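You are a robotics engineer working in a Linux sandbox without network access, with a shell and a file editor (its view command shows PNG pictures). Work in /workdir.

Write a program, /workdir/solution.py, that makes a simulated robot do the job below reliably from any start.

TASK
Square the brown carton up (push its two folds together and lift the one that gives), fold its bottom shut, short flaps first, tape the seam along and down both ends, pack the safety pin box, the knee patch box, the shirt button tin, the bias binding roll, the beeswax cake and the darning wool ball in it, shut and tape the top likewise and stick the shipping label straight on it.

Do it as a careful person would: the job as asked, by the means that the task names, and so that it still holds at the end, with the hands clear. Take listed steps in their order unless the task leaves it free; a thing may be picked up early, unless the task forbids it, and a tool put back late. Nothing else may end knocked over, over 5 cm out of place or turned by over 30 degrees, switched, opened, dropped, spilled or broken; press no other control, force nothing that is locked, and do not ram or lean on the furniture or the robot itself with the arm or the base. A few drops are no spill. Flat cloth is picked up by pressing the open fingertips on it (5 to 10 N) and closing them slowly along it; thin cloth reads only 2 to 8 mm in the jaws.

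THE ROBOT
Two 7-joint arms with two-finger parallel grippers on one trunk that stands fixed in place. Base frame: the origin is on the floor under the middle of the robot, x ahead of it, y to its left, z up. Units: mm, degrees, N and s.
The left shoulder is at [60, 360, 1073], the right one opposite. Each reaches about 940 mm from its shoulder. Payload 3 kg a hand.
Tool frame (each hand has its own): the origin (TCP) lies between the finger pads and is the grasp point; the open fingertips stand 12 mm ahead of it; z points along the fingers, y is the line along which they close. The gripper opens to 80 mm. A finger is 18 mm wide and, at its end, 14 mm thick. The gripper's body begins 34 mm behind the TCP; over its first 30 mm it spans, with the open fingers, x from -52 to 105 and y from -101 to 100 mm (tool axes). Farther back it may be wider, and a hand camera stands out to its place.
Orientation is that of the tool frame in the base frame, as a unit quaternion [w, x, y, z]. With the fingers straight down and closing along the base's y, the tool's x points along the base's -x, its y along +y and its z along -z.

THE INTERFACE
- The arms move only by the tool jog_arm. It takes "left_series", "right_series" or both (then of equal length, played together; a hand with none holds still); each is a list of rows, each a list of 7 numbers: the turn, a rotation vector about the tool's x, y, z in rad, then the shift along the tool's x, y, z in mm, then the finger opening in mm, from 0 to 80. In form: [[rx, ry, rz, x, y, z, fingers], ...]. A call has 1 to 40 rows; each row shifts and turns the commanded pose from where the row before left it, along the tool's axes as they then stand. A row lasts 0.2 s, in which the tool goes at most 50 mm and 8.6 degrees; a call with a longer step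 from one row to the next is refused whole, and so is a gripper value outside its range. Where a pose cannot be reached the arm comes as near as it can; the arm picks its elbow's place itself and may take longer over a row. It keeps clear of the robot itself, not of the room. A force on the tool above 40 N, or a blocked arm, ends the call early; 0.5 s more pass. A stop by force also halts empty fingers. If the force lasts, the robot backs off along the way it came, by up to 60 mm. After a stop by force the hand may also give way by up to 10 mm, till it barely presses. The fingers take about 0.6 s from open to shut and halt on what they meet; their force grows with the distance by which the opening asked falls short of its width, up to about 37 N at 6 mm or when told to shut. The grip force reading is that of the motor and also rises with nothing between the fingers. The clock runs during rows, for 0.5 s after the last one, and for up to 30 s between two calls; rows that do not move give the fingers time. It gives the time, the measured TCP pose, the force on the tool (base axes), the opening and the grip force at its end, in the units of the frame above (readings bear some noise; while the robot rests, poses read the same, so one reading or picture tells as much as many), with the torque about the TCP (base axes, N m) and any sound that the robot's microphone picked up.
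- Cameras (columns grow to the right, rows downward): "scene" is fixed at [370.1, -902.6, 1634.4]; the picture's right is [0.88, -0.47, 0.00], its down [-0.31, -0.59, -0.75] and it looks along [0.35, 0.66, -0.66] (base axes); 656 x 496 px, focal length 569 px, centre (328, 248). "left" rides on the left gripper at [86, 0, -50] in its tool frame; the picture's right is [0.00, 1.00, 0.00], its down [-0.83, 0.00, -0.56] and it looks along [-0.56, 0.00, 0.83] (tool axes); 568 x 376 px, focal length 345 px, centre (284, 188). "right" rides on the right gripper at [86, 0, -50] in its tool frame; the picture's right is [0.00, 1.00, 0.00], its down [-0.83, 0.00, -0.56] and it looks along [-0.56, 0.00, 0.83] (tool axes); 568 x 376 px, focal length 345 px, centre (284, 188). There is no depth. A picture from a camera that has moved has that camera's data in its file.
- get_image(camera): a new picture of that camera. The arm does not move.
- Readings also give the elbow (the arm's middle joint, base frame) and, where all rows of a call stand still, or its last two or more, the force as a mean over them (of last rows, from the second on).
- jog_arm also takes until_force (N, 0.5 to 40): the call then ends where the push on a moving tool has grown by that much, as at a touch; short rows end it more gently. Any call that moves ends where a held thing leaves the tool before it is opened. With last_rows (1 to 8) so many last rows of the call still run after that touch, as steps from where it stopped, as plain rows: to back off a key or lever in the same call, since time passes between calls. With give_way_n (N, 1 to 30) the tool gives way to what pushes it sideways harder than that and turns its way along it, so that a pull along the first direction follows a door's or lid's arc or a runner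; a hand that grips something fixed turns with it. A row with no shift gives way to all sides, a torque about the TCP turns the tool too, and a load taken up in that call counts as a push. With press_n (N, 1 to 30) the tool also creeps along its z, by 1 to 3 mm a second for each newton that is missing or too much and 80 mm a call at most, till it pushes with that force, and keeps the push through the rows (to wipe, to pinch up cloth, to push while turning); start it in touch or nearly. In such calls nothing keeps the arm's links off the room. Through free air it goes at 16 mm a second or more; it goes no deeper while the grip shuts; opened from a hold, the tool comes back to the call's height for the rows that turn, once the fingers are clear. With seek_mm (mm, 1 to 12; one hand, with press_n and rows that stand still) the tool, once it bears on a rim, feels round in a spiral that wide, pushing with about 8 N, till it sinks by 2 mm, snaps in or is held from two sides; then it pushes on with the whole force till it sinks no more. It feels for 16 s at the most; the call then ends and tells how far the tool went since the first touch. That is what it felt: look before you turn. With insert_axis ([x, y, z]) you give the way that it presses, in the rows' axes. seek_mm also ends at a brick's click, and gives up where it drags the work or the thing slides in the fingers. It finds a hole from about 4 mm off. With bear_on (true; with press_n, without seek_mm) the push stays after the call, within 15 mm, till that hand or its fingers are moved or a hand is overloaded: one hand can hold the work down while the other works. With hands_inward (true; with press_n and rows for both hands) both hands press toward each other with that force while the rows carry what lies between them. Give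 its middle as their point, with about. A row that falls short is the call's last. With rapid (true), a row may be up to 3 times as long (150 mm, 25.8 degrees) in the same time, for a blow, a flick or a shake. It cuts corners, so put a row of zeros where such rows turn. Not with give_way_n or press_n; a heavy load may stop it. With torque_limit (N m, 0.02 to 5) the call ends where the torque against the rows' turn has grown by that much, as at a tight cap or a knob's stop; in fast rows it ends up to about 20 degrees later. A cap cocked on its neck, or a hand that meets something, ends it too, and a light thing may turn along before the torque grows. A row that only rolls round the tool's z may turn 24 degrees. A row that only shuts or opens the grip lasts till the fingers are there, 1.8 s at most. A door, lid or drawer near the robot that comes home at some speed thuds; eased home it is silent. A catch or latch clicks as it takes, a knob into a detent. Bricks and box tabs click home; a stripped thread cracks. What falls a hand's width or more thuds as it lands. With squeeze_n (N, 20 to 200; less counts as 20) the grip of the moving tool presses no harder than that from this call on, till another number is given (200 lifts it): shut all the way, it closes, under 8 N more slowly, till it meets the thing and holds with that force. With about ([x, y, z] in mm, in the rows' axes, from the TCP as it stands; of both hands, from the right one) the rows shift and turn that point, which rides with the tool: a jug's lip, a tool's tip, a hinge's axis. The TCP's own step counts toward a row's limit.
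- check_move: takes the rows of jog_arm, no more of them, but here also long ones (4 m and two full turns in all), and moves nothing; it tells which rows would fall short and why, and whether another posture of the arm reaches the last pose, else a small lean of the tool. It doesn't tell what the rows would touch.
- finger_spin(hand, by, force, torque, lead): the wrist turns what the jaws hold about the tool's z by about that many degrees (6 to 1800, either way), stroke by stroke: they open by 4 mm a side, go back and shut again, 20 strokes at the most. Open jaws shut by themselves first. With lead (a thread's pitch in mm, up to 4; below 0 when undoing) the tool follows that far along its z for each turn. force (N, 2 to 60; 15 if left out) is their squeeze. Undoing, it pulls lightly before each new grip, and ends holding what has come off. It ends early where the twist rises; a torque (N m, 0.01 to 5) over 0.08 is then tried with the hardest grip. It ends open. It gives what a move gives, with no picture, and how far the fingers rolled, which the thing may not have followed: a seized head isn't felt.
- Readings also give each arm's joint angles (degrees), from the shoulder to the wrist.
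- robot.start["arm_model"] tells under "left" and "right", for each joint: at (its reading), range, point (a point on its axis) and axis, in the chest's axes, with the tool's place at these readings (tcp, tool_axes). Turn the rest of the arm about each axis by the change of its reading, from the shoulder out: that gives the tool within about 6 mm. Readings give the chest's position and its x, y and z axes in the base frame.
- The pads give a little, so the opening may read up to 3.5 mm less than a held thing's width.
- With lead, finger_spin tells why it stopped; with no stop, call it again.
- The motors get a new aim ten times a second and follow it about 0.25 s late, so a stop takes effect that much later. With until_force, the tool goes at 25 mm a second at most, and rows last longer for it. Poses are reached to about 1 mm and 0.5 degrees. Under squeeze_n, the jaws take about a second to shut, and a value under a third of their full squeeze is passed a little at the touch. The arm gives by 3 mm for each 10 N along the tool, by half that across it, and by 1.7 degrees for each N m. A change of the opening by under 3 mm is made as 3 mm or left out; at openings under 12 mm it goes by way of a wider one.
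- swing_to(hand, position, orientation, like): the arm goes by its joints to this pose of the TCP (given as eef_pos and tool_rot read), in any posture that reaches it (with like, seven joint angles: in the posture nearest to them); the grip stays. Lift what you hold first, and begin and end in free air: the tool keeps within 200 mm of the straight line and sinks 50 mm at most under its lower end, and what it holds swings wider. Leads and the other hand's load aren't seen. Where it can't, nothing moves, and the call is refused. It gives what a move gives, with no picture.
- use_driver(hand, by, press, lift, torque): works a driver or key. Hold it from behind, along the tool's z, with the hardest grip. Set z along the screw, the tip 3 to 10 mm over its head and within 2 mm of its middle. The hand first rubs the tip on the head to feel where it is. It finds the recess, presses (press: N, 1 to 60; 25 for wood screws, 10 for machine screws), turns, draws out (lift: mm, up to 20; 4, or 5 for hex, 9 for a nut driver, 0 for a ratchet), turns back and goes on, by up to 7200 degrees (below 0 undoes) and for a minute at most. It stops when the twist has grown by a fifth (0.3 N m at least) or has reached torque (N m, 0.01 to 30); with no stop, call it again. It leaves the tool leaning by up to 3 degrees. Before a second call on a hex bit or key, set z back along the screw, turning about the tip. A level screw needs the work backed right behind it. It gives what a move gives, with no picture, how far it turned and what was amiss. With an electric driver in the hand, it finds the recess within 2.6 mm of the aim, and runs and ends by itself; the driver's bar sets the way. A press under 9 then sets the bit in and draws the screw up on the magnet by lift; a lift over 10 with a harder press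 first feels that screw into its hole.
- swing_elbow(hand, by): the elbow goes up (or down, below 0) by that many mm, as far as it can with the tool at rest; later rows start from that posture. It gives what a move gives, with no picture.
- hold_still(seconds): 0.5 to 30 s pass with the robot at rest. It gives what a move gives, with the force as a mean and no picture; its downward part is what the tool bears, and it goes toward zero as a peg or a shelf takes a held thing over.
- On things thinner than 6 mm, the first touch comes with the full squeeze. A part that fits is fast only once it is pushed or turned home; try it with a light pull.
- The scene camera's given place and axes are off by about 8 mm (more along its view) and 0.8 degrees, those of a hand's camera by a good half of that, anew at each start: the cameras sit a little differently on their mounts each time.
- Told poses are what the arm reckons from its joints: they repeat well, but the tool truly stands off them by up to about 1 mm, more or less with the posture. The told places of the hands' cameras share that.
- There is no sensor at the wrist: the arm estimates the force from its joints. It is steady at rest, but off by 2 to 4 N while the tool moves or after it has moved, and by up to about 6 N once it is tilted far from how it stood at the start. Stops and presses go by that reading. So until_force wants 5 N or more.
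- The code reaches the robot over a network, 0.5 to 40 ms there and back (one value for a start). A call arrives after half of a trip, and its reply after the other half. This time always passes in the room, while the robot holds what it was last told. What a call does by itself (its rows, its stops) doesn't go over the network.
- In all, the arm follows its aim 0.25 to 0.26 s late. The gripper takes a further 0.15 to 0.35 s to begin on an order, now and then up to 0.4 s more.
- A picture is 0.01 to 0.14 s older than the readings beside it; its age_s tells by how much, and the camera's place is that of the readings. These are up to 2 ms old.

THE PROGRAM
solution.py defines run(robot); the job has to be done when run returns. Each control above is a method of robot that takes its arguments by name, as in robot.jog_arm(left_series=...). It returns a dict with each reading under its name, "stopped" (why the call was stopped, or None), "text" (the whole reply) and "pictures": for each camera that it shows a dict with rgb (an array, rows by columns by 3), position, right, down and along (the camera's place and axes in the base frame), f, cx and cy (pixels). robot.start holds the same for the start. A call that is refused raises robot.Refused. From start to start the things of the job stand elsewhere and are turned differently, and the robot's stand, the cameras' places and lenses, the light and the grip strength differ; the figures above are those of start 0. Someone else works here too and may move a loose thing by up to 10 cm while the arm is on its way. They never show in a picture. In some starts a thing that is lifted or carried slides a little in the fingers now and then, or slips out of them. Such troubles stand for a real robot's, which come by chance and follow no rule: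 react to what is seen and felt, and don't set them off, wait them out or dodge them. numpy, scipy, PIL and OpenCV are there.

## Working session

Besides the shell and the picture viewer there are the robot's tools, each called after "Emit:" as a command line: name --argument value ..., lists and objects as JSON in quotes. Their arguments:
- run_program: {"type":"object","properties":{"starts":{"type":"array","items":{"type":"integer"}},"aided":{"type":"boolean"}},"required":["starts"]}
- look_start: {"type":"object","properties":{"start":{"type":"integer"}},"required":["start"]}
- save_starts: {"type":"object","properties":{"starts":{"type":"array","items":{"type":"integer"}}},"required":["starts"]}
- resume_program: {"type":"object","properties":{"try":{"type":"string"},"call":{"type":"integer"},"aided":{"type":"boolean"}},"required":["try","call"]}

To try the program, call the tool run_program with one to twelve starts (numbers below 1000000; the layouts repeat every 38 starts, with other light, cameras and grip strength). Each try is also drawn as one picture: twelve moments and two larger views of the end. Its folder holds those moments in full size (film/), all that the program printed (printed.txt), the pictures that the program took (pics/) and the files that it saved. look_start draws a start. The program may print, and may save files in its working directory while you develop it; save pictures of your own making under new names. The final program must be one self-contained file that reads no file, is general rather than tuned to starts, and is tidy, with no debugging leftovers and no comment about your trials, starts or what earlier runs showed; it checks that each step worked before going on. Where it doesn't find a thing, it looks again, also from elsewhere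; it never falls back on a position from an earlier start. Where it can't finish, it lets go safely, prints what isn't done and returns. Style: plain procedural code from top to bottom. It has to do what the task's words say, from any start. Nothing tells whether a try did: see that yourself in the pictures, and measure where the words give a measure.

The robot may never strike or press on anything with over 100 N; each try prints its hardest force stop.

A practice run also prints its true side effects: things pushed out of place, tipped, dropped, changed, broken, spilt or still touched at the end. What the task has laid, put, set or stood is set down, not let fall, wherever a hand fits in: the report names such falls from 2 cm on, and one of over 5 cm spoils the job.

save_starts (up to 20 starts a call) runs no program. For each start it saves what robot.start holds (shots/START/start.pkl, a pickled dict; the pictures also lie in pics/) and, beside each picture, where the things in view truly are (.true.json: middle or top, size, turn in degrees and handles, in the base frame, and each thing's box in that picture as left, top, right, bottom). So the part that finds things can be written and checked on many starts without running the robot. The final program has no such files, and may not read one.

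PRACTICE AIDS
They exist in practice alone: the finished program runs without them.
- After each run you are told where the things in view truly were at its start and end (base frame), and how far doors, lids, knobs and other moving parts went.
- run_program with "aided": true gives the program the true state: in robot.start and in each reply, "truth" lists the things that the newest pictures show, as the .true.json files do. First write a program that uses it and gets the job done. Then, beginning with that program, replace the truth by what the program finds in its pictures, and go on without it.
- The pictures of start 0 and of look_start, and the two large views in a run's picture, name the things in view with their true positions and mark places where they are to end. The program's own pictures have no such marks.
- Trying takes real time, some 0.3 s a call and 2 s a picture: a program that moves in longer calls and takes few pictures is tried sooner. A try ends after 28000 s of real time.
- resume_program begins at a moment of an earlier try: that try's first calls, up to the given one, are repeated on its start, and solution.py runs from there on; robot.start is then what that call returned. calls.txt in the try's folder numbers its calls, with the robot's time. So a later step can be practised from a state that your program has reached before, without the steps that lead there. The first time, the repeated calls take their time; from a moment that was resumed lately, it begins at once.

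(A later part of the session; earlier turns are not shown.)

```bash
cd /workdir && wc -l src/*.py && cat src/a_core.py
```

```text
  326 src/a_core.py
  246 src/b_vision.py
  144 src/c_find.py
  874 src/d_job.py
    3 src/dev_cfg.py
   55 src/dev_log.py
   30 src/dev_run.py
   19 src/dev_survey.py
 1697 total
"""Squares a flat carton up, shuts and tapes its bottom, packs it, shuts and tapes its top and labels it.

Units are mm, degrees and N. A pose is (position, rotation matrix) in the base frame, a waypoint is a pose
with an optional finger opening, and a place is (x, y, yaw) of a thing on the bench.
"""
import contextlib
import itertools
import math

import cv2
import numpy as np
from scipy import ndimage
from scipy.optimize import least_squares
from scipy.spatial.transform import Rotation

X, Y, Z = np.eye(3)
HANDS = ("left", "right")
SIDE = {"left": 1, "right": -1}
SHOULDER = {hand: np.array([60.0, 360 * SIDE[hand], 1073]) for hand in HANDS}
WRIST, REACH = 207, 780                               # from the TCP back to the wrist, and an easy reach from the shoulder to it

BENCH = 880.0
TRAY_FLOOR = BENCH + 5
LABEL_LEVEL = BENCH + 75
BOTTOM_HINGE, BOTTOM = BENCH + 163.5, BENCH + 168     # short flaps' creases and the shut face, bottom up
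TOP_HINGE, TOP = BENCH + 91.5, BENCH + 95             # the same, upright

# Points and directions in the tool frame
TIP = np.array([0.0, 0.0, 12.0])
TIP_EDGE = np.array([-9.0, 0.0, 12.0])                # the fingertips' edge away from the camera
ROLLER = np.array([-185.5, -31.5, 14.5])              # the held tape gun's roller
HAND_BODY = np.array([(x, y, z) for x, ys in ((-18, 101), (18, 101), (-52, 20), (105, 14)) for y in (-ys, 0, ys) for z in (-40, -170)])
CAMERA_AT = np.array([86.0, 0.0, -50.0])
CAMERA_ALONG = np.array([-0.563, 0.0, 0.8265])

ROUND = range(0, 360, 10)
ITEMS = {   # grips: the directions, in the item's axes, along which the fingers may lie, and its width between them
    "safety pin box": dict(height=22, stack=1, grips=[(0, 44), (90, 62), (180, 44), (270, 62)]),
    "knee patch box": dict(height=26, stack=-1, grips=[(0, 48), (90, 66), (180, 48), (270, 66)]),
    "shirt button tin": dict(height=24, stack=1, grips=[(yaw, 50) for yaw in ROUND]),
    "bias binding roll": dict(height=28, stack=-1, grips=[(yaw, 50) for yaw in ROUND]),
    "beeswax cake": dict(height=22, stack=-1, grips=[(yaw, 42) for yaw in range(30, 360, 60)]),
    "darning wool ball": dict(height=32, stack=1, grips=[(yaw, 52) for yaw in ROUND]),
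}

CELL = 4                                              # the map of the bench that pictures are laid on
MAP_X, MAP_Y = np.arange(300, 1040, CELL), np.arange(-800, 720, CELL)

state = {}


class Trouble(Exception):
    """A step did not work."""


class Miss(Trouble):
    """The fingers missed or met a thing; the step can be tried again."""


class Slip(Miss):
    """A thing slipped out of the fingers."""


def need(condition, otherwise, kind=Trouble):
    if not condition:
        raise kind(otherwise)


# ---------------------------------------------------------------- geometry

def sin(degrees):
    return math.sin(math.radians(degrees))


def cos(degrees):
    return math.cos(math.radians(degrees))


def vec(*numbers):
    return np.array(numbers, float)


def unit(v):
    return v / np.linalg.norm(v)


def heading(yaw):
    return vec(cos(yaw), sin(yaw), 0)


def yaw_of(v):
    return math.degrees(math.atan2(v[1], v[0]))


def wrap(angle, period=360):
    return (angle + period / 2) % period - period / 2


def turn(axis, degrees):
    return Rotation.from_rotvec(unit(axis) * math.radians(degrees)).as_matrix()


def spot(place, x, y, z):
    """The point at x, y in a place's own axes, at height z."""
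    return vec(place[0], place[1], z) + heading(place[2]) * x + heading(place[2] + 90) * y


def sides(place):
    """A place's x and y axes. A carton's x runs across it, away from the robot, and its y along it, to the left."""
    return heading(place[2]), heading(place[2] + 90)


def axes(z, x):
    """The tool's orientation with these z and x axes."""
    return np.column_stack([x, np.cross(z, x), z])


def lean(toward, degrees, camera=-1):
    """Fingers down and leaning toward a level direction, the camera on that side (1) or on the other (-1)."""
    return axes(toward * sin(degrees) - Z * cos(degrees), camera * (toward * cos(degrees) + Z * sin(degrees)))


def put(local, point, R, *opening):
    """The waypoint that puts a point of the tool frame at a point of the room."""
    return (point - R @ np.asarray(local, float), R, *opening)


def shifted(waypoint, by):
    return (waypoint[0] + by, *waypoint[1:])


def at_height(waypoint, z):
    return shifted(waypoint, Z * (z - waypoint[0][2]))


# ---------------------------------------------------------------- moving the arms

def begin(robot):
    state.clear()
    state.update(robot=robot, reading=robot.start, chest=np.array(robot.start["chest position"], float))
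    state["model"] = {hand: {key: np.array(value, float) for key, value in robot.start["arm_model"][hand].items()}
                      for hand in HANDS}
    state["aim"] = {hand: pose(hand) for hand in HANDS}
    state["opening"] = {hand: 80.0 for hand in HANDS}
    state["mount"] = {hand: np.zeros(6) for hand in HANDS}
    state.update(edge=0, flaps=np.zeros(4), sounds="", shear=0, taped=None, unpacked=list(ITEMS), level={1: BENCH + 3.5, -1: BENCH + 3.5})


def pose(hand):
    w, x, y, z = state["reading"][hand + "_tool_rot"]
    return np.array(state["reading"][hand + "_eef_pos"], float), Rotation.from_quat([x, y, z, w]).as_matrix()


def aim(hand):
    return state["aim"][hand]


def force(hand):
    return np.array(state["reading"][hand + "_ft_force"], float)


def gap(hand):
    return state["reading"][hand + "_finger_gap"]


def joints(hand):
    return np.array(state["reading"][hand + "_joint angles"], float)


def heard():
    """What the microphone has picked up since the last time of asking."""
    sounds, state["sounds"] = state["sounds"], ""
    return sounds


def row_steps(ways, mm, deg, starts):
    """Cuts the hands' ways into rows of at most mm and deg, keeping the hands in step from waypoint to waypoint."""
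    steps = {hand: [(*starts[hand][:2], state["opening"][hand])] for hand in ways}
    for i in range(max(map(len, ways.values()))):
        legs, count = {}, 1
        for hand, way in ways.items():
            p, R, opening = steps[hand][-1]
            goal = way[min(i, len(way) - 1)]
            spin = Rotation.from_matrix(R.T @ goal[1]).as_rotvec()
            legs[hand] = p, R, goal[0] - p, spin, goal[2] if len(goal) > 2 else opening
            count = max(count, math.ceil(np.linalg.norm(goal[0] - p) / mm), math.ceil(np.degrees(np.linalg.norm(spin)) / deg))
        for hand, (p, R, shift, spin, opening) in legs.items():
            steps[hand] += [(p + shift * k / count, R @ Rotation.from_rotvec(spin * k / count).as_matrix(), opening)
                            for k in range(1, count + 1)]
    return steps


def took(reading):
    """Keeps the reading after a move. Returns False where until_force ended the move early."""
    state["reading"], stopped = reading, reading["stopped"]
    state["sounds"] += "".join(line for line in reading["text"].splitlines() if line.startswith("heard"))
    if stopped:
        state["aim"] = {hand: pose(hand) for hand in HANDS}
        need("left the tool" not in stopped, "a thing slipped out of the fingers", Slip)
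        need("as was asked" in stopped, "a hand met something", Miss)
    return not stopped


def move(left=None, right=None, mm=35.0, deg=7.0, **options):
    """Moves the hands through lists of waypoints. Returns False where until_force ended the move early."""
    steps = row_steps({hand: way for hand, way in zip(HANDS, (left, right)) if way}, mm, deg, state["aim"])
    for first in range(1, len(next(iter(steps.values()))), 40):
        series = {}
        for hand, way in steps.items():
            part = [aim(hand)] + way[first:first + 40]
            series[hand + "_series"] = [
                [float(v) for v in (*Rotation.from_matrix(a[1].T @ b[1]).as_rotvec(), *(a[1].T @ (b[0] - a[0])), b[2])]
                for a, b in zip(part, part[1:])]
            state["aim"][hand], state["opening"][hand] = part[-1][:2], part[-1][2]
        if not took(state["robot"].jog_arm(**series, **options)):
            return False
        for hand in steps:
            if hand + " hand out of reach" in state["reading"]["text"]:
                shortfall, state["aim"][hand] = np.linalg.norm(aim(hand)[0] - pose(hand)[0]), pose(hand)
                need(shortfall < 12, "a pose was out of reach", Miss)
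    return True


def fingers(hand, opening, **options):
    move(**{hand: [(*aim(hand), opening)] * (4 if opening else 1)}, **options)


def arm_shape(hand, angles, goal):
    """How far the tool is from a pose at these joint angles, how each joint changes that, and the elbow's inward swing."""
    model = state["model"][hand]
    turns = Rotation.from_rotvec(model["axis"] * np.radians(angles - model["at"])[:, None]).as_matrix()
    R, shift, points, spindles = np.eye(3), state["chest"], [], []
    for joint_turn, point, axis in zip(turns, model["point"], model["axis"]):
        points.append(R @ point + shift)
        spindles.append(R @ axis)
        R = R @ joint_turn
        shift = points[-1] - R @ point
    tcp, points, spindles = R @ model["tcp"] + shift, np.array(points), np.array(spindles)
    miss = np.r_[tcp - goal[0], 200 * Rotation.from_matrix(R @ model["tool_axes"].T @ goal[1].T).as_rotvec()]
    slope = np.radians(np.hstack([np.cross(spindles, tcp - points), 200 * spindles]).T)
    reach, upper_arm = unit(points[5] - points[1]), points[3] - points[1]
    up = unit(Z - reach * reach[2])
    return miss, slope, math.degrees(math.atan2(SIDE[hand] * upper_arm @ np.cross(reach, up), upper_arm @ up))


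def postures(hand, goal, elbow):
    """Sets of joint angles that reach a pose with the elbow near that swing."""
    low, high = state["model"][hand]["range"].T

    def misses(angles):
        miss, _, swung = arm_shape(hand, angles, goal)
        return np.r_[miss, wrap(swung - elbow) / 20, (angles - (low + high) / 2) / 500]

    bearing = yaw_of(goal[0] - 200 * goal[1][:, 2] - SHOULDER[hand]) * -SIDE[hand]
    found = []
    for twist, roll in itertools.product((-100, 0, 100), (-130, 40)):
        seed = np.clip(vec(bearing, 15, 0, 95, twist, 70, roll), low + 9, high - 9)
        fit = least_squares(misses, seed, bounds=(low + 8, high - 8), ftol=1e-4, max_nfev=40)
        mirrored = np.r_[wrap(fit.x[0] + 180), -fit.x[1], wrap(fit.x[2] + 180), fit.x[3:]]
        for angles in (fit.x, mirrored):
            if np.linalg.norm(fit.fun[:6]) < 2 and all(np.abs(angles - other).max() > 5 for other in found):
                found.append(angles)
    return found


def comfort(hand, angles, way, elbow):
    """How well a posture suits a way: joints that stay clear of their stops and keep up, an elbow that ends near its swing."""
    low, high = state["model"][hand]["range"].T
    room, lag, travel = 25, 0, np.abs(angles - joints(hand))[:3].max()
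    for goal in row_steps({hand: way}, 25, 6, {hand: way[0]})[hand]:
        for _ in range(2):
            miss, slope, swung = arm_shape(hand, angles, goal)
            angles = angles - slope.T @ np.linalg.solve(slope @ slope.T + 0.02 * np.eye(6), miss)
        room, lag = min(room, *(angles - low), *(high - angles)), max(lag, np.linalg.norm(miss))
    return min(room, 30 - 3 * lag) + 3 * min(room - 8, 0) - abs(wrap(swung - elbow)) / 4 - travel / 30


def swing_like(hand, goal, angles):
    """Takes a hand to a pose by its joints, in the posture nearest to these angles. Returns whether it could."""
    x, y, z, w = Rotation.from_matrix(goal[1]).as_quat()
    try:
        reading = state["robot"].swing_to(hand=hand, position=goal[0].tolist(), orientation=[w, x, y, z], like=list(angles))
    except state["robot"].Refused:
        return False
    state["aim"][hand] = goal[:2]
    return took(reading)


def swing_straight(hand, goal, then=(), elbow=0, allowed=lambda angles: True):
    """Swings a hand to a pose, in a posture that suits the way it then has to go. Returns whether it could."""
    choices = []
    for change in (0, 25, -25, 50, -50):
        choices += [(comfort(hand, angles, [goal, *then], elbow), list(angles))
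                    for angles in filter(allowed, postures(hand, goal, elbow + change))]
        if choices and max(choices)[0] > 12:
            break
    need(choices, "no posture reaches a pose")
    return any(swing_like(hand, goal, angles) for _, angles in sorted(choices, reverse=True)[:4])


def swing(hand, goal, *how):
    """Swings a hand through free air to a pose, if need be by way of a pose higher up."""
    if not swing_straight(hand, goal, *how):
        higher = at_height(((aim(hand)[0] + goal[0] + SHOULDER[hand] + X * 450) / 3, lean(X, 0)), 1230)
        need(swing_straight(hand, higher) and swing_straight(hand, goal, *how), "the arm found no way to a pose")


def park(hand):
    swing(hand, (vec(420, 430 * SIDE[hand], 1230), lean(X, 0)))


def back_off(hand):
    """Opens the fingers, draws them back as far as the arm can and lifts the hand."""
    fingers(hand, min(max(gap(hand) + 12, 30), 80))
    if aim(hand)[0][2] < 1150:
        with contextlib.suppress(Miss):
            move(**{hand: [shifted(aim(hand), -aim(hand)[1][:, 2] * 60)]}, mm=20)
        move(**{hand: [at_height(shifted(aim(hand), unit(SHOULDER[hand] - aim(hand)[0]) * 50), 1160)]}, mm=20)


def face(hand, target, distance, R):
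    """Turns a hand's camera on a point from that far off, or from as near to there as the arm reaches."""
    p = target - R @ (CAMERA_AT + CAMERA_ALONG * distance)
    arm = p - R[:, 2] * WRIST - SHOULDER[hand]
    swing(hand, (p - unit(arm) * max(0, np.linalg.norm(arm) - REACH), R))
```

```bash
cd /workdir && sed -n 1,420p src/d_job.py
```

```text
# ---------------------------------------------------------------- squaring the carton up

def clearance(points, place, low, high):
    """How far the nearest of the points lies outside a rectangle given in a place's axes."""
    local = (points - place[:2]) @ np.array(sides(place))[:, :2].T
    return np.maximum(low - local, local - high).max(axis=1).min()


def outline(parts, place):
    """Points all round the footprints of a thing's parts."""
    hulls = [cv2.convexHull(part[:, :2].astype(np.float32))[:, 0] for part in placed(parts, place)]
    return np.vstack([np.linspace(hull, np.roll(hull, 1, axis=0), 120 // len(hull)).reshape(-1, 2) for hull in hulls])


def obstacles():
    """The outlines of the tape gun and of the tray."""
    return outline([GUN_ROLL, GUN_ROLLER, GUN_HANDLE], state["tape gun"]), outline(THINGS["tray"][1], state["tray"])


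def stretch(hand, point, easy):
    """By how much a point lies farther from a shoulder than is easy, seen from above."""
    return max(0, np.linalg.norm(point[:2] - SHOULDER[hand][:2]) - easy)


def working_place():
    """Where the carton stands between the tray and the tape gun while it is worked on."""
    gun, tray = obstacles()
    best_y = max(gun[:, 1].max() + 255, -10)
    places = [vec(x, y, np.interp(y, (-110, 50), (-4, 10))) for x in max(state["edge"] + 82, 600) + np.arange(0, 50, 10)
              for y in best_y - np.arange(0, 200, 5)]
    return max((place for place in places if clearance(tray, place, vec(-80, -115), vec(80, 115)) > 16 - stretch("left", place, 730) / 4),
               key=lambda place: place[1] - place[0])


def flap_room(points, box):
    """How far the points stay from the upright carton's splayed flaps, seen from above."""
    return min(clearance(points, box, -half, half) for half in (vec(155, 112), vec(78, 172)))


def packing_place(work):
    """Where the carton stands, turned across the left arm and well away from the items, while it is packed."""
    gun, tray = obstacles()
    items = np.array([state[name][:2] for name in ITEMS])

    def merit(place):
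        room = min(clearance(things, place, -half, half) for things, half in ((gun, vec(145, 115)), (tray, vec(105, 115))))
        return 10 * min(room, 12) + min(flap_room(items, place), 115) + place[1] / 10 - place[0] / 4 - 3 * stretch("left", place, 725)

    return max((vec(x, y, 55) for x in max(state["edge"] + 50, 600) + np.arange(0, 70, 10) for y in work[1] - np.arange(0, 200, 5)),
               key=merit)


def roomy_way(flat):
    """The places through which to slide the flat carton so that a hand fits in beside each fold; none if it lies well."""
    gun, tray = obstacles()
    things, nearest = np.vstack([gun, tray]), max(state["edge"] + 100, 560)

    def free(place):
        return clearance(things, place, vec(-121, -185), vec(121, 185))

    def merit(place):
        room = min(free(place), clearance(gun, place, vec(-105, -223), vec(105, 0)), clearance(tray, place, vec(-36, 0), vec(36, 218)))
        far = sum(stretch(hand, spot(place, 0, 185 * SIDE[hand], 0), 740) for hand in HANDS)
        near = max(0, nearest - place[0], 295 - stretch("right", spot(place, -330, 0, 0), 0))
        awkward = far + near / 3 + max(0, place[2] - 10, -place[2] - 15) / 1.5
        return min(room, 14) + 2 * min(room, 4) - awkward - np.abs(place - flat) @ (0.03, 0.03, 0.1)

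    goals = [vec(x, y, yaw) for x in np.arange(nearest, 760, 15) for y in range(-260, 120, 5) for yaw in range(-30, 31, 5)]
    least, enough = min(free(flat) - 1, 10), merit(flat) + 5
    for goal in itertools.takewhile(lambda place: merit(place) > enough, sorted(goals, key=merit, reverse=True)):
        for pivot in (goal[:2], flat[:2], (goal[:2] + flat[:2]) / 2):
            way = [flat, vec(*pivot, flat[2]), vec(*pivot, goal[2]), goal]
            lagging = [way[2], vec(*goal[:2], (flat[2] + goal[2]) / 2)]        # the carton turns less than the hand
            if all(free(place) > least for leg in (*zip(way, way[1:]), lagging) for place in np.linspace(*leg, 10)):
                return way
    return []


def drag(hand, way):
    """Presses the fingertips on top of a thing and moves it along a way of poses that just touch it."""
    def off(waypoint, mm):
        return shifted(waypoint, -waypoint[1][:, 2] * mm)

    swing(hand, off(way[0], 170), way)
    move(**{hand: [off(way[0], 30)]})
    if move(**{hand: [off(way[0], 6)]}, mm=5, until_force=8):
        move(**{hand: [off(way[0], -4)]}, mm=5)
        move(**{hand: [off(waypoint, -4) for waypoint in way[1:]]}, mm=12, deg=5)
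    move(**{hand: [off(aim(hand), 19), off(aim(hand), 174)]}, mm=25)


def roomier(place, room):
    """The nearest place within 40 mm at which the fingers have room round a thing, else the roomiest one."""
    places = [place + heading(yaw) * mm for mm in range(10, 41, 5) for yaw in range(0, 360, 15)]
    return max(places, key=lambda other: min(room(other), 6) - np.linalg.norm(other - place) / 10)


def make_room(flat):
    for _ in range(5):
        way = roomy_way(flat)
        if way:
            middle = (way[0][2] + way[-1][2]) / 2
            drag("right", [put(TIP, spot(place, 0, 0, BENCH + 7), lean(heading(place[2] - middle), 0), 80) for place in way])
            flat = find_flat(way[-1])
        if not way or np.abs(flat - way[-1]).max() < 5:
            break
    return flat


def at_fixed_fold(flat, inward, height, degrees=8):
    return put(TIP_EDGE, spot(flat, 0, 185 - inward, BENCH + height), lean(-sides(flat)[1], degrees), 40)


def at_giving_fold(flat, inward, height):
    return put(TIP_EDGE, spot(flat, 0, inward - 185, BENCH + height), lean(sides(flat)[1], -6), 40)


def push_folds(flat):
    """Pushes the folds together, lifts the one that gives until the walls stand square, and eases off."""
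    def opened(angle, squeeze=0):
        slide = np.interp(angle, (30, 75), (0, 120))
        return (at_fixed_fold(flat, slide, np.interp(angle, (30, 45), (2.8, 9)), np.interp(angle, (45, 80), (8, 28))),
                at_giving_fold(flat, 148 - 150 * cos(angle) - slide + squeeze, 150 * sin(angle) - 7))

    move([at_fixed_fold(flat, -12, 40)], [at_giving_fold(flat, -12, 40)])
    move([at_fixed_fold(flat, -10, 2.8)], [at_giving_fold(flat, -10, 1)], mm=12)
    move([at_fixed_fold(flat, 2.5, 2.8)], [at_giving_fold(flat, 2.5, 1), at_giving_fold(flat, 2.5, 10.5)], mm=3)
    for inward in np.arange(11, 26, 1.5):
        move([at_fixed_fold(flat, inward, 2.8)], [at_giving_fold(flat, inward, 10.5)], mm=2)
        if (force("left") - force("right")) @ sides(flat)[1] / 2 > 27:
            break
    move(*zip(opened(10, 8), opened(15, 4), opened(20, 1)), mm=4)
    move(*zip(*[opened(angle) for angle in (*range(25, 90, 5), *range(90, 39, -5))]), mm=10)
    move([opened(40)[0]], [opened(40, -25)[1]], mm=4)
    move([at_fixed_fold(flat, -15, 50), at_fixed_fold(flat, -15, 200)], [at_giving_fold(flat, -30, 130), at_giving_fold(flat, -30, 220)])


def square_up():
    """Opens the flat carton into a lying sleeve."""
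    for _ in range(4):
        flat = make_room(state["box"])
        swing("right", at_giving_fold(flat, -15, 170))
        swing("left", at_fixed_fold(flat, -15, 170))
        state["box"], *_, share = fit_carton(flat, "flat", [photo(hand) for hand in HANDS])
        if share > 0.7 and np.abs(state["box"] - flat).max() < 8:
            push_folds(state["box"])
            if find_carton("lying", [photo(hand) for hand in HANDS]) and state["shear"] > 24:
                return
        park("left")
        state["box"] = find_flat(flat)
    raise Trouble("the carton did not open")


def flap_grip(place, tilt):
    """The right hand's orientation for a long flap that points at the robot, dipped by tilt."""
    across, along = sides(place)
    return axes(across * cos(tilt) - Z * sin(tilt), -along)


def pinch(hand, what):
    fingers(hand, 0, squeeze_n=200)
    need(1.5 < gap(hand) < 7, f"the fingers did not get {what}", Miss)


def stand_on_end(again):
    """Takes the lying sleeve by its upper bottom flap and stands it at the working place, bottom up."""
    if again:
        look_at_carton("lying")
    flat, shear, box = state["box"], state["shear"], state["work"]
    across = sides(flat)[0]
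    flap = spot(flat, -109, 75 - 75 * cos(shear), BENCH + 5 + 150 * sin(shear))
    end = spot(box, 154 * sin(shear) - 66, -75 * cos(shear), BENCH + 231)
    park("left")
    way = [(flap - across * 45 + Z * 20, flap_grip(flat, 32), 60), (flap + Z * 3, flap_grip(flat, 32)),
           (flap + Z * 60 + across * 10, flap_grip(flat, 45)), (flap + Z * 150 + across * 50, flap_grip(flat, 70)),
           (end + Z * 70, flap_grip(box, 95)), (end + Z * 20, flap_grip(box, 95))]
    swing("right", (flap - across * 50 + Z * 150, flap_grip(flat, 50)), way, -50 * again)
    move(right=way[:1])
    move(right=way[1:2], mm=10)
    pinch("right", "the bottom flap")
    move(right=way[2:], mm=15, deg=4)
    move(right=[(end, flap_grip(box, 95))], mm=5)
    fingers("right", 30)
    move(right=[(end + Z * 100, flap_grip(box, 90))])
    state["box"] = box


def on_near_flap(box, z, height=0.0):
    """The left hand's pose for pinching the long flap on the robot's side."""
    return spot(box, -77, 15, z + 64 + height), lean(-sides(box)[1], state["slant"] * 1.4)


def take_near_flap(box, hinge):
    swing("left", on_near_flap(box, hinge, 100))
    move(left=[(*on_near_flap(box, hinge, 40), 44 if hinge == BOTTOM_HINGE else 64)])
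    move(left=[on_near_flap(box, hinge)], mm=12)
    pinch("left", "the long flap")


def push_square(box, shear):
    """Swings the standing sleeve's right wall round to a right angle while the left hand holds the near wall."""
    across, along = sides(box)

    def at_wall(angle, off, height=55, degrees=0):
        wall = across * sin(angle) - along * cos(angle)
        outside = np.cross(wall, Z)
        return put(TIP, spot(box, -75, -110, BOTTOM_HINGE + height) + wall * 75 + outside * off, lean(-outside, degrees), 60)

    swing("right", at_wall(shear, 45, 150))
    move(right=[at_wall(shear, 45), at_wall(shear, 25)])
    move(right=[at_wall(angle, 12) for angle in np.linspace(shear + 4, 90, 10)] + [at_wall(90, 10, 52, 30)], mm=8)


# ---------------------------------------------------------------- folding flaps

def on_flap(hinge, inward, angle, radius, R, opening, finger=TIP, card=3.5):
    """Fingertips against the outside of a flap that leans inward by an angle."""
    outside = Z * sin(angle) - inward * cos(angle)
    touch = hinge + (inward * sin(angle) + Z * cos(angle)) * radius + outside * (card + 9 * abs(R[:, 0] @ outside))
    return put(finger, touch, R, opening)


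def behind_flap(hinge, inward, angle, radius, opening):
    """Leaning fingers outside a flap; one that is bent far out rests its edge on them."""
    if angle >= -35:
        return on_flap(hinge, inward, angle, radius, lean(inward, 35), opening)
    edge = hinge + (inward * sin(angle) + Z * cos(angle)) * 75 + (Z * sin(angle) - inward * cos(angle)) * 3.5
    return put((-9, 0, radius - 63), edge, lean(inward, 35), opening)


def astride_flap(hinge, inward, angle, radius, R):
    """Open fingers on both sides of a flap, the outer one pushing it inward with its pad."""
    finger = TIP - R.T @ inward * 40
    if angle >= 0:
        return on_flap(hinge, inward, angle, radius, R, 80, finger)
    return put(finger - vec(0, 0, 15), hinge + inward * (75 * sin(angle) - 3.5) + Z * 75 * cos(angle), R, 80)


def bear_down(hand, newtons):
    """Lowers a hand until it presses with that force."""
    for _ in range(14):
        missing = newtons - force(hand)[2]
        if missing < 1.5:
            return
        move(**{hand: [shifted(aim(hand), -Z * min(missing / 3.5, 4))]})
    raise Trouble("the hand found nothing to hold down")


def pressing_seam(box, z, opening):
    """The left hand with a fingertip on each long flap."""
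    return put(TIP, spot(box, 0, 70, z), lean(-sides(box)[1], 20), opening)


def hold_seam(box, top):
    """Presses the long flaps down with the left hand until they lie flat."""
    def bulge():
        return pose("left")[0][2] - pressing_seam(box, top + 4, 36)[0][2]

    move(left=[pressing_seam(box, top + 14, 40), pressing_seam(box, top, 36)], mm=4)
    for newtons in (14, 18, 22):
        bear_down("left", newtons)
        if bulge() < 3:
            break
    need(bulge() < 8, "the long flaps do not lie flat")


def fold_shut(box, hinge, splay):
    """Folds the short flaps and then the long ones. The left hand begins on the near flap and ends holding the seam down."""
    across, along = sides(box)
    pushed = box - across * (12 if hinge == BOTTOM_HINGE else 7)        # folding the far flap draws the carton nearer

    def at(a, b, h):
        return spot(box, b, a, hinge + h)

    def on_right_flap(a, h):
        return put(TIP, at(a, 0, h), lean(along, 47), 60)

    def on_near_end(angle, back=0):
        fold = turn(along, angle)
        return at(0, -75.25, 4) + fold @ (Z * 56 - along * (97 + back) - across * 1.75), fold @ lean(along, 70)

    def on_far_flap(angle, a=0):
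        return astride_flap(at(a, 75.25, 4), -across, angle, 60, lean(-along, 24 + state["slant"]))

    move(right=[behind_flap(at(-110, 0, 0), along, angle, 55, 60) for angle in range(-splay, 6, 5)]
         + [on_right_flap(-95, 48), on_right_flap(-91, 30), on_right_flap(-88, 9)], mm=6)
    fingers("left", 30)
    R = turn(across, -state["slant"]) @ lean(-across, 5 - state["slant"] / 2)
    way = [astride_flap(at(110, 42, 0), -along, angle, 60 + max(0, angle) / 10, R) for angle in (-splay - 10, *range(-splay, 91, 5))]
    move(left=[at_height(aim("left"), hinge + 115), at_height(way[0], hinge + 115), way[0]])
    move(left=way[1:], mm=6)

    move(right=[on_right_flap(-100, 20), on_right_flap(-150, 40)], mm=10)
    move(right=[(*on_near_end(-8, 45), 50), on_near_end(-8)], mm=15)
    pinch("right", "the near long flap")
    move(right=[on_near_end(angle) for angle in range(-5, 61, 5)], mm=8, deg=5)
    move(left=[(at(50, 30, 105), turn(across, -15) @ aim("left")[1])], mm=15)
    move(left=[at_height(on_far_flap(-20), hinge + 108), on_far_flap(-20)])
    move(left=[on_far_flap(angle) for angle in (*range(-10, 51, 10), 60)] + [on_far_flap(60, 70), pressing_seam(pushed, hinge + 41, 52)], mm=7)
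    fingers("right", 14)
    move(right=[on_near_end(60, 50), (at(-300, -50, 170), lean(along, 20), 80)], mm=20)
    hold_seam(pushed, hinge + 4)


def splay_flaps(box, outward, reach, hinge, degrees):
    """Bends a pair of opposite flaps far outward, so that they stay out of the way."""
    def inside(hand, angle):
        out = outward * SIDE[hand]
        R = lean(-out, np.interp(angle, (60, 120), (20, 0)))
        return on_flap(spot(box, 0, 0, hinge) + out * reach, out, angle, 58, R, 40, card=0)

    for hand in ("right", "left"):
        swing(hand, at_height(inside(hand, -10), 1130), [inside(hand, -10), inside(hand, degrees)], -15)
    move(*[[at_height(inside(hand, -10), 1075), inside(hand, -10)] for hand in HANDS], mm=18)
    angles = [*range(0, degrees, 10), *range(degrees, degrees // 2 - 11, -10)]
    move(*[[inside(hand, angle) for angle in angles] for hand in HANDS], mm=8, deg=4)
    move(*[[at_height(aim(hand), 1110)] for hand in HANDS])


def raise_long_flaps(box):
    """Bends the splayed long flaps back until they stand nearly upright."""
    def outside(hand, angle, off=0):
        out = sides(box)[0] * SIDE[hand]
        return shifted(behind_flap(spot(box, 0, 0, TOP_HINGE + 4) + out * 75.25, -out, angle, 60, 40), out * off)

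    for hand in ("right", "left"):
        swing(hand, at_height(outside(hand, -80, 20), 1060))
    move(*[[outside(hand, -80, 20)] for hand in HANDS], mm=20)
    move(*[[outside(hand, angle) for angle in (*range(-80, 20, 10), *range(20, -31, -10))] for hand in HANDS], mm=9)
    move(*[[at_height(aim(hand), 1110)] for hand in HANDS])


# ---------------------------------------------------------------- turning the carton

def drag_round(box, goal, lift):
    """Turns the upright carton on the bench by its near long flap, which the left hand then still holds."""
    park("right")
    take_near_flap(box, TOP_HINGE)
    try:
        move(left=[on_near_flap(place, TOP_HINGE, lift) for place in np.linspace(box, goal, 9)] + [on_near_flap(goal, TOP_HINGE)],
             mm=10, deg=4)
    finally:
        p, R = aim("left")
        yaw = yaw_of(R[:, 0]) - 90
        state["box"] = vec(*spot((*p[:2], yaw), 77, -15, 0)[:2], wrap(yaw))


def tip_over(box, goal):
    """Clamps the taped carton between both hands and lays it on its side, the open end toward the robot."""
    def on_end(hand, place, roll, off, b, z):
        out = sides(place)[1] * SIDE[hand]
        return put(TIP, spot(place, b, 0, z) + out * (113.5 + off), turn(sides(place)[1], roll) @ axes(-out, -Z), 30)

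    def both(*stages, **options):
        move(*[[on_end(hand, *stage) for stage in stages] for hand in HANDS], **options)

    for hand in ("right", "left"):
        swing(hand, on_end(hand, box, 125, 40, -48, 1150), [on_end(hand, box, 125, 0, -48, 1016), on_end(hand, goal, 215, 0, 69, 1007)], -10)
    both((box, 125, 40, -48, 1100), (box, 125, 20, -48, 1016))
    both((box, 125, -7, -48, 1016), mm=3)
    both((box, 125, -7, -48, 1066), mm=10)
    both(*[(box + (goal - box) * k, 125 + 90 * k, -7, 117 * k - 48, 1066) for k in np.linspace(0, 1, 10)[1:]], deg=5)
    both((goal, 215, -7, 69, 1007), mm=8)
    both((goal, 215, 20, 69, 1007), mm=5)
    both((goal, 215, 40, 69, 1150))
    state["box"] = vec(*spot(goal, 54, 0, 0)[:2], goal[2])


def set_upright(side, box):
    """Takes the carton that lies on its side by the upper long flap and stands it at the working place."""
    across = sides(side)[0]
    flap, end = spot(side, -100, 0, BENCH + 155.5), spot(box, 77, 0, BENCH + 149)
    park("left")
    way = [(flap - across * 60, flap_grip(side, 0), 50), (flap, flap_grip(side, 0)),
           (flap + Z * 40 + across * 20, flap_grip(side, 10)), (flap + Z * 70 + across * 70, flap_grip(side, 45)),
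           (end + Z * 32, flap_grip(box, 93))]
    swing("right", (flap - across * 70 + Z * 110, flap_grip(side, 35)), way)
    move(right=way[:1])
    move(right=way[1:2], mm=12)
    pinch("right", "the top flap")
    move(right=way[2:], mm=15, deg=4)
    move(right=[(end, flap_grip(box, 90))], mm=5)
    fingers("right", 30)
    move(right=[(end + Z * 45, flap_grip(box, 90)), (end + Z * 100 - across * 60, flap_grip(box, 90))])
    state["box"] = box


# ---------------------------------------------------------------- taping

GUN_UPRIGHT = (vec(680, -420, 1180), axes(heading(-45), Z))       # the gun is turned through this pose, well over the bench


def on_handle(gun, height=0.0):
    return spot(gun, -45, -18, BENCH + 43.5 + height), lean(heading(gun[2]), 0)


def handle_room(gun):
    """How far the fingers stay from the label's feeder when they take the gun."""
    return clearance(outline([FEEDER], state["label"]), gun, vec(-60, -68), vec(-30, 32))


def take_gun():
    """Looks where the gun lies, draws it clear of the feeder if need be, and lifts it by its handle."""
    for _ in range(8):
        swing("right", on_handle(state["tape gun"], 190), [on_handle(state["tape gun"])])
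        if has_moved("tape gun", "right"):
            continue
        gun = state["tape gun"]
        if handle_room(gun) < 0:
            state["tape gun"] = roomier(gun, handle_room)
            drag("right", [put(TIP, spot(place, 36.6, 9.1, BENCH + 54), lean(sides(gun)[1], 0), 70) for place in (gun, state["tape gun"])])
            continue
        move(right=[(*on_handle(gun, 70), 40), on_handle(gun, 50)])
        if move(right=[on_handle(gun)], mm=5, until_force=8):
            fingers("right", 0, squeeze_n=200)
            if 18 < gap("right") < 26:
                home = state.setdefault("gun's home", gun)
                return move(right=[on_handle(gun, 30), on_handle(gun, 130), on_handle((gun + home) / 2, 130), on_handle(home, 130)])
```

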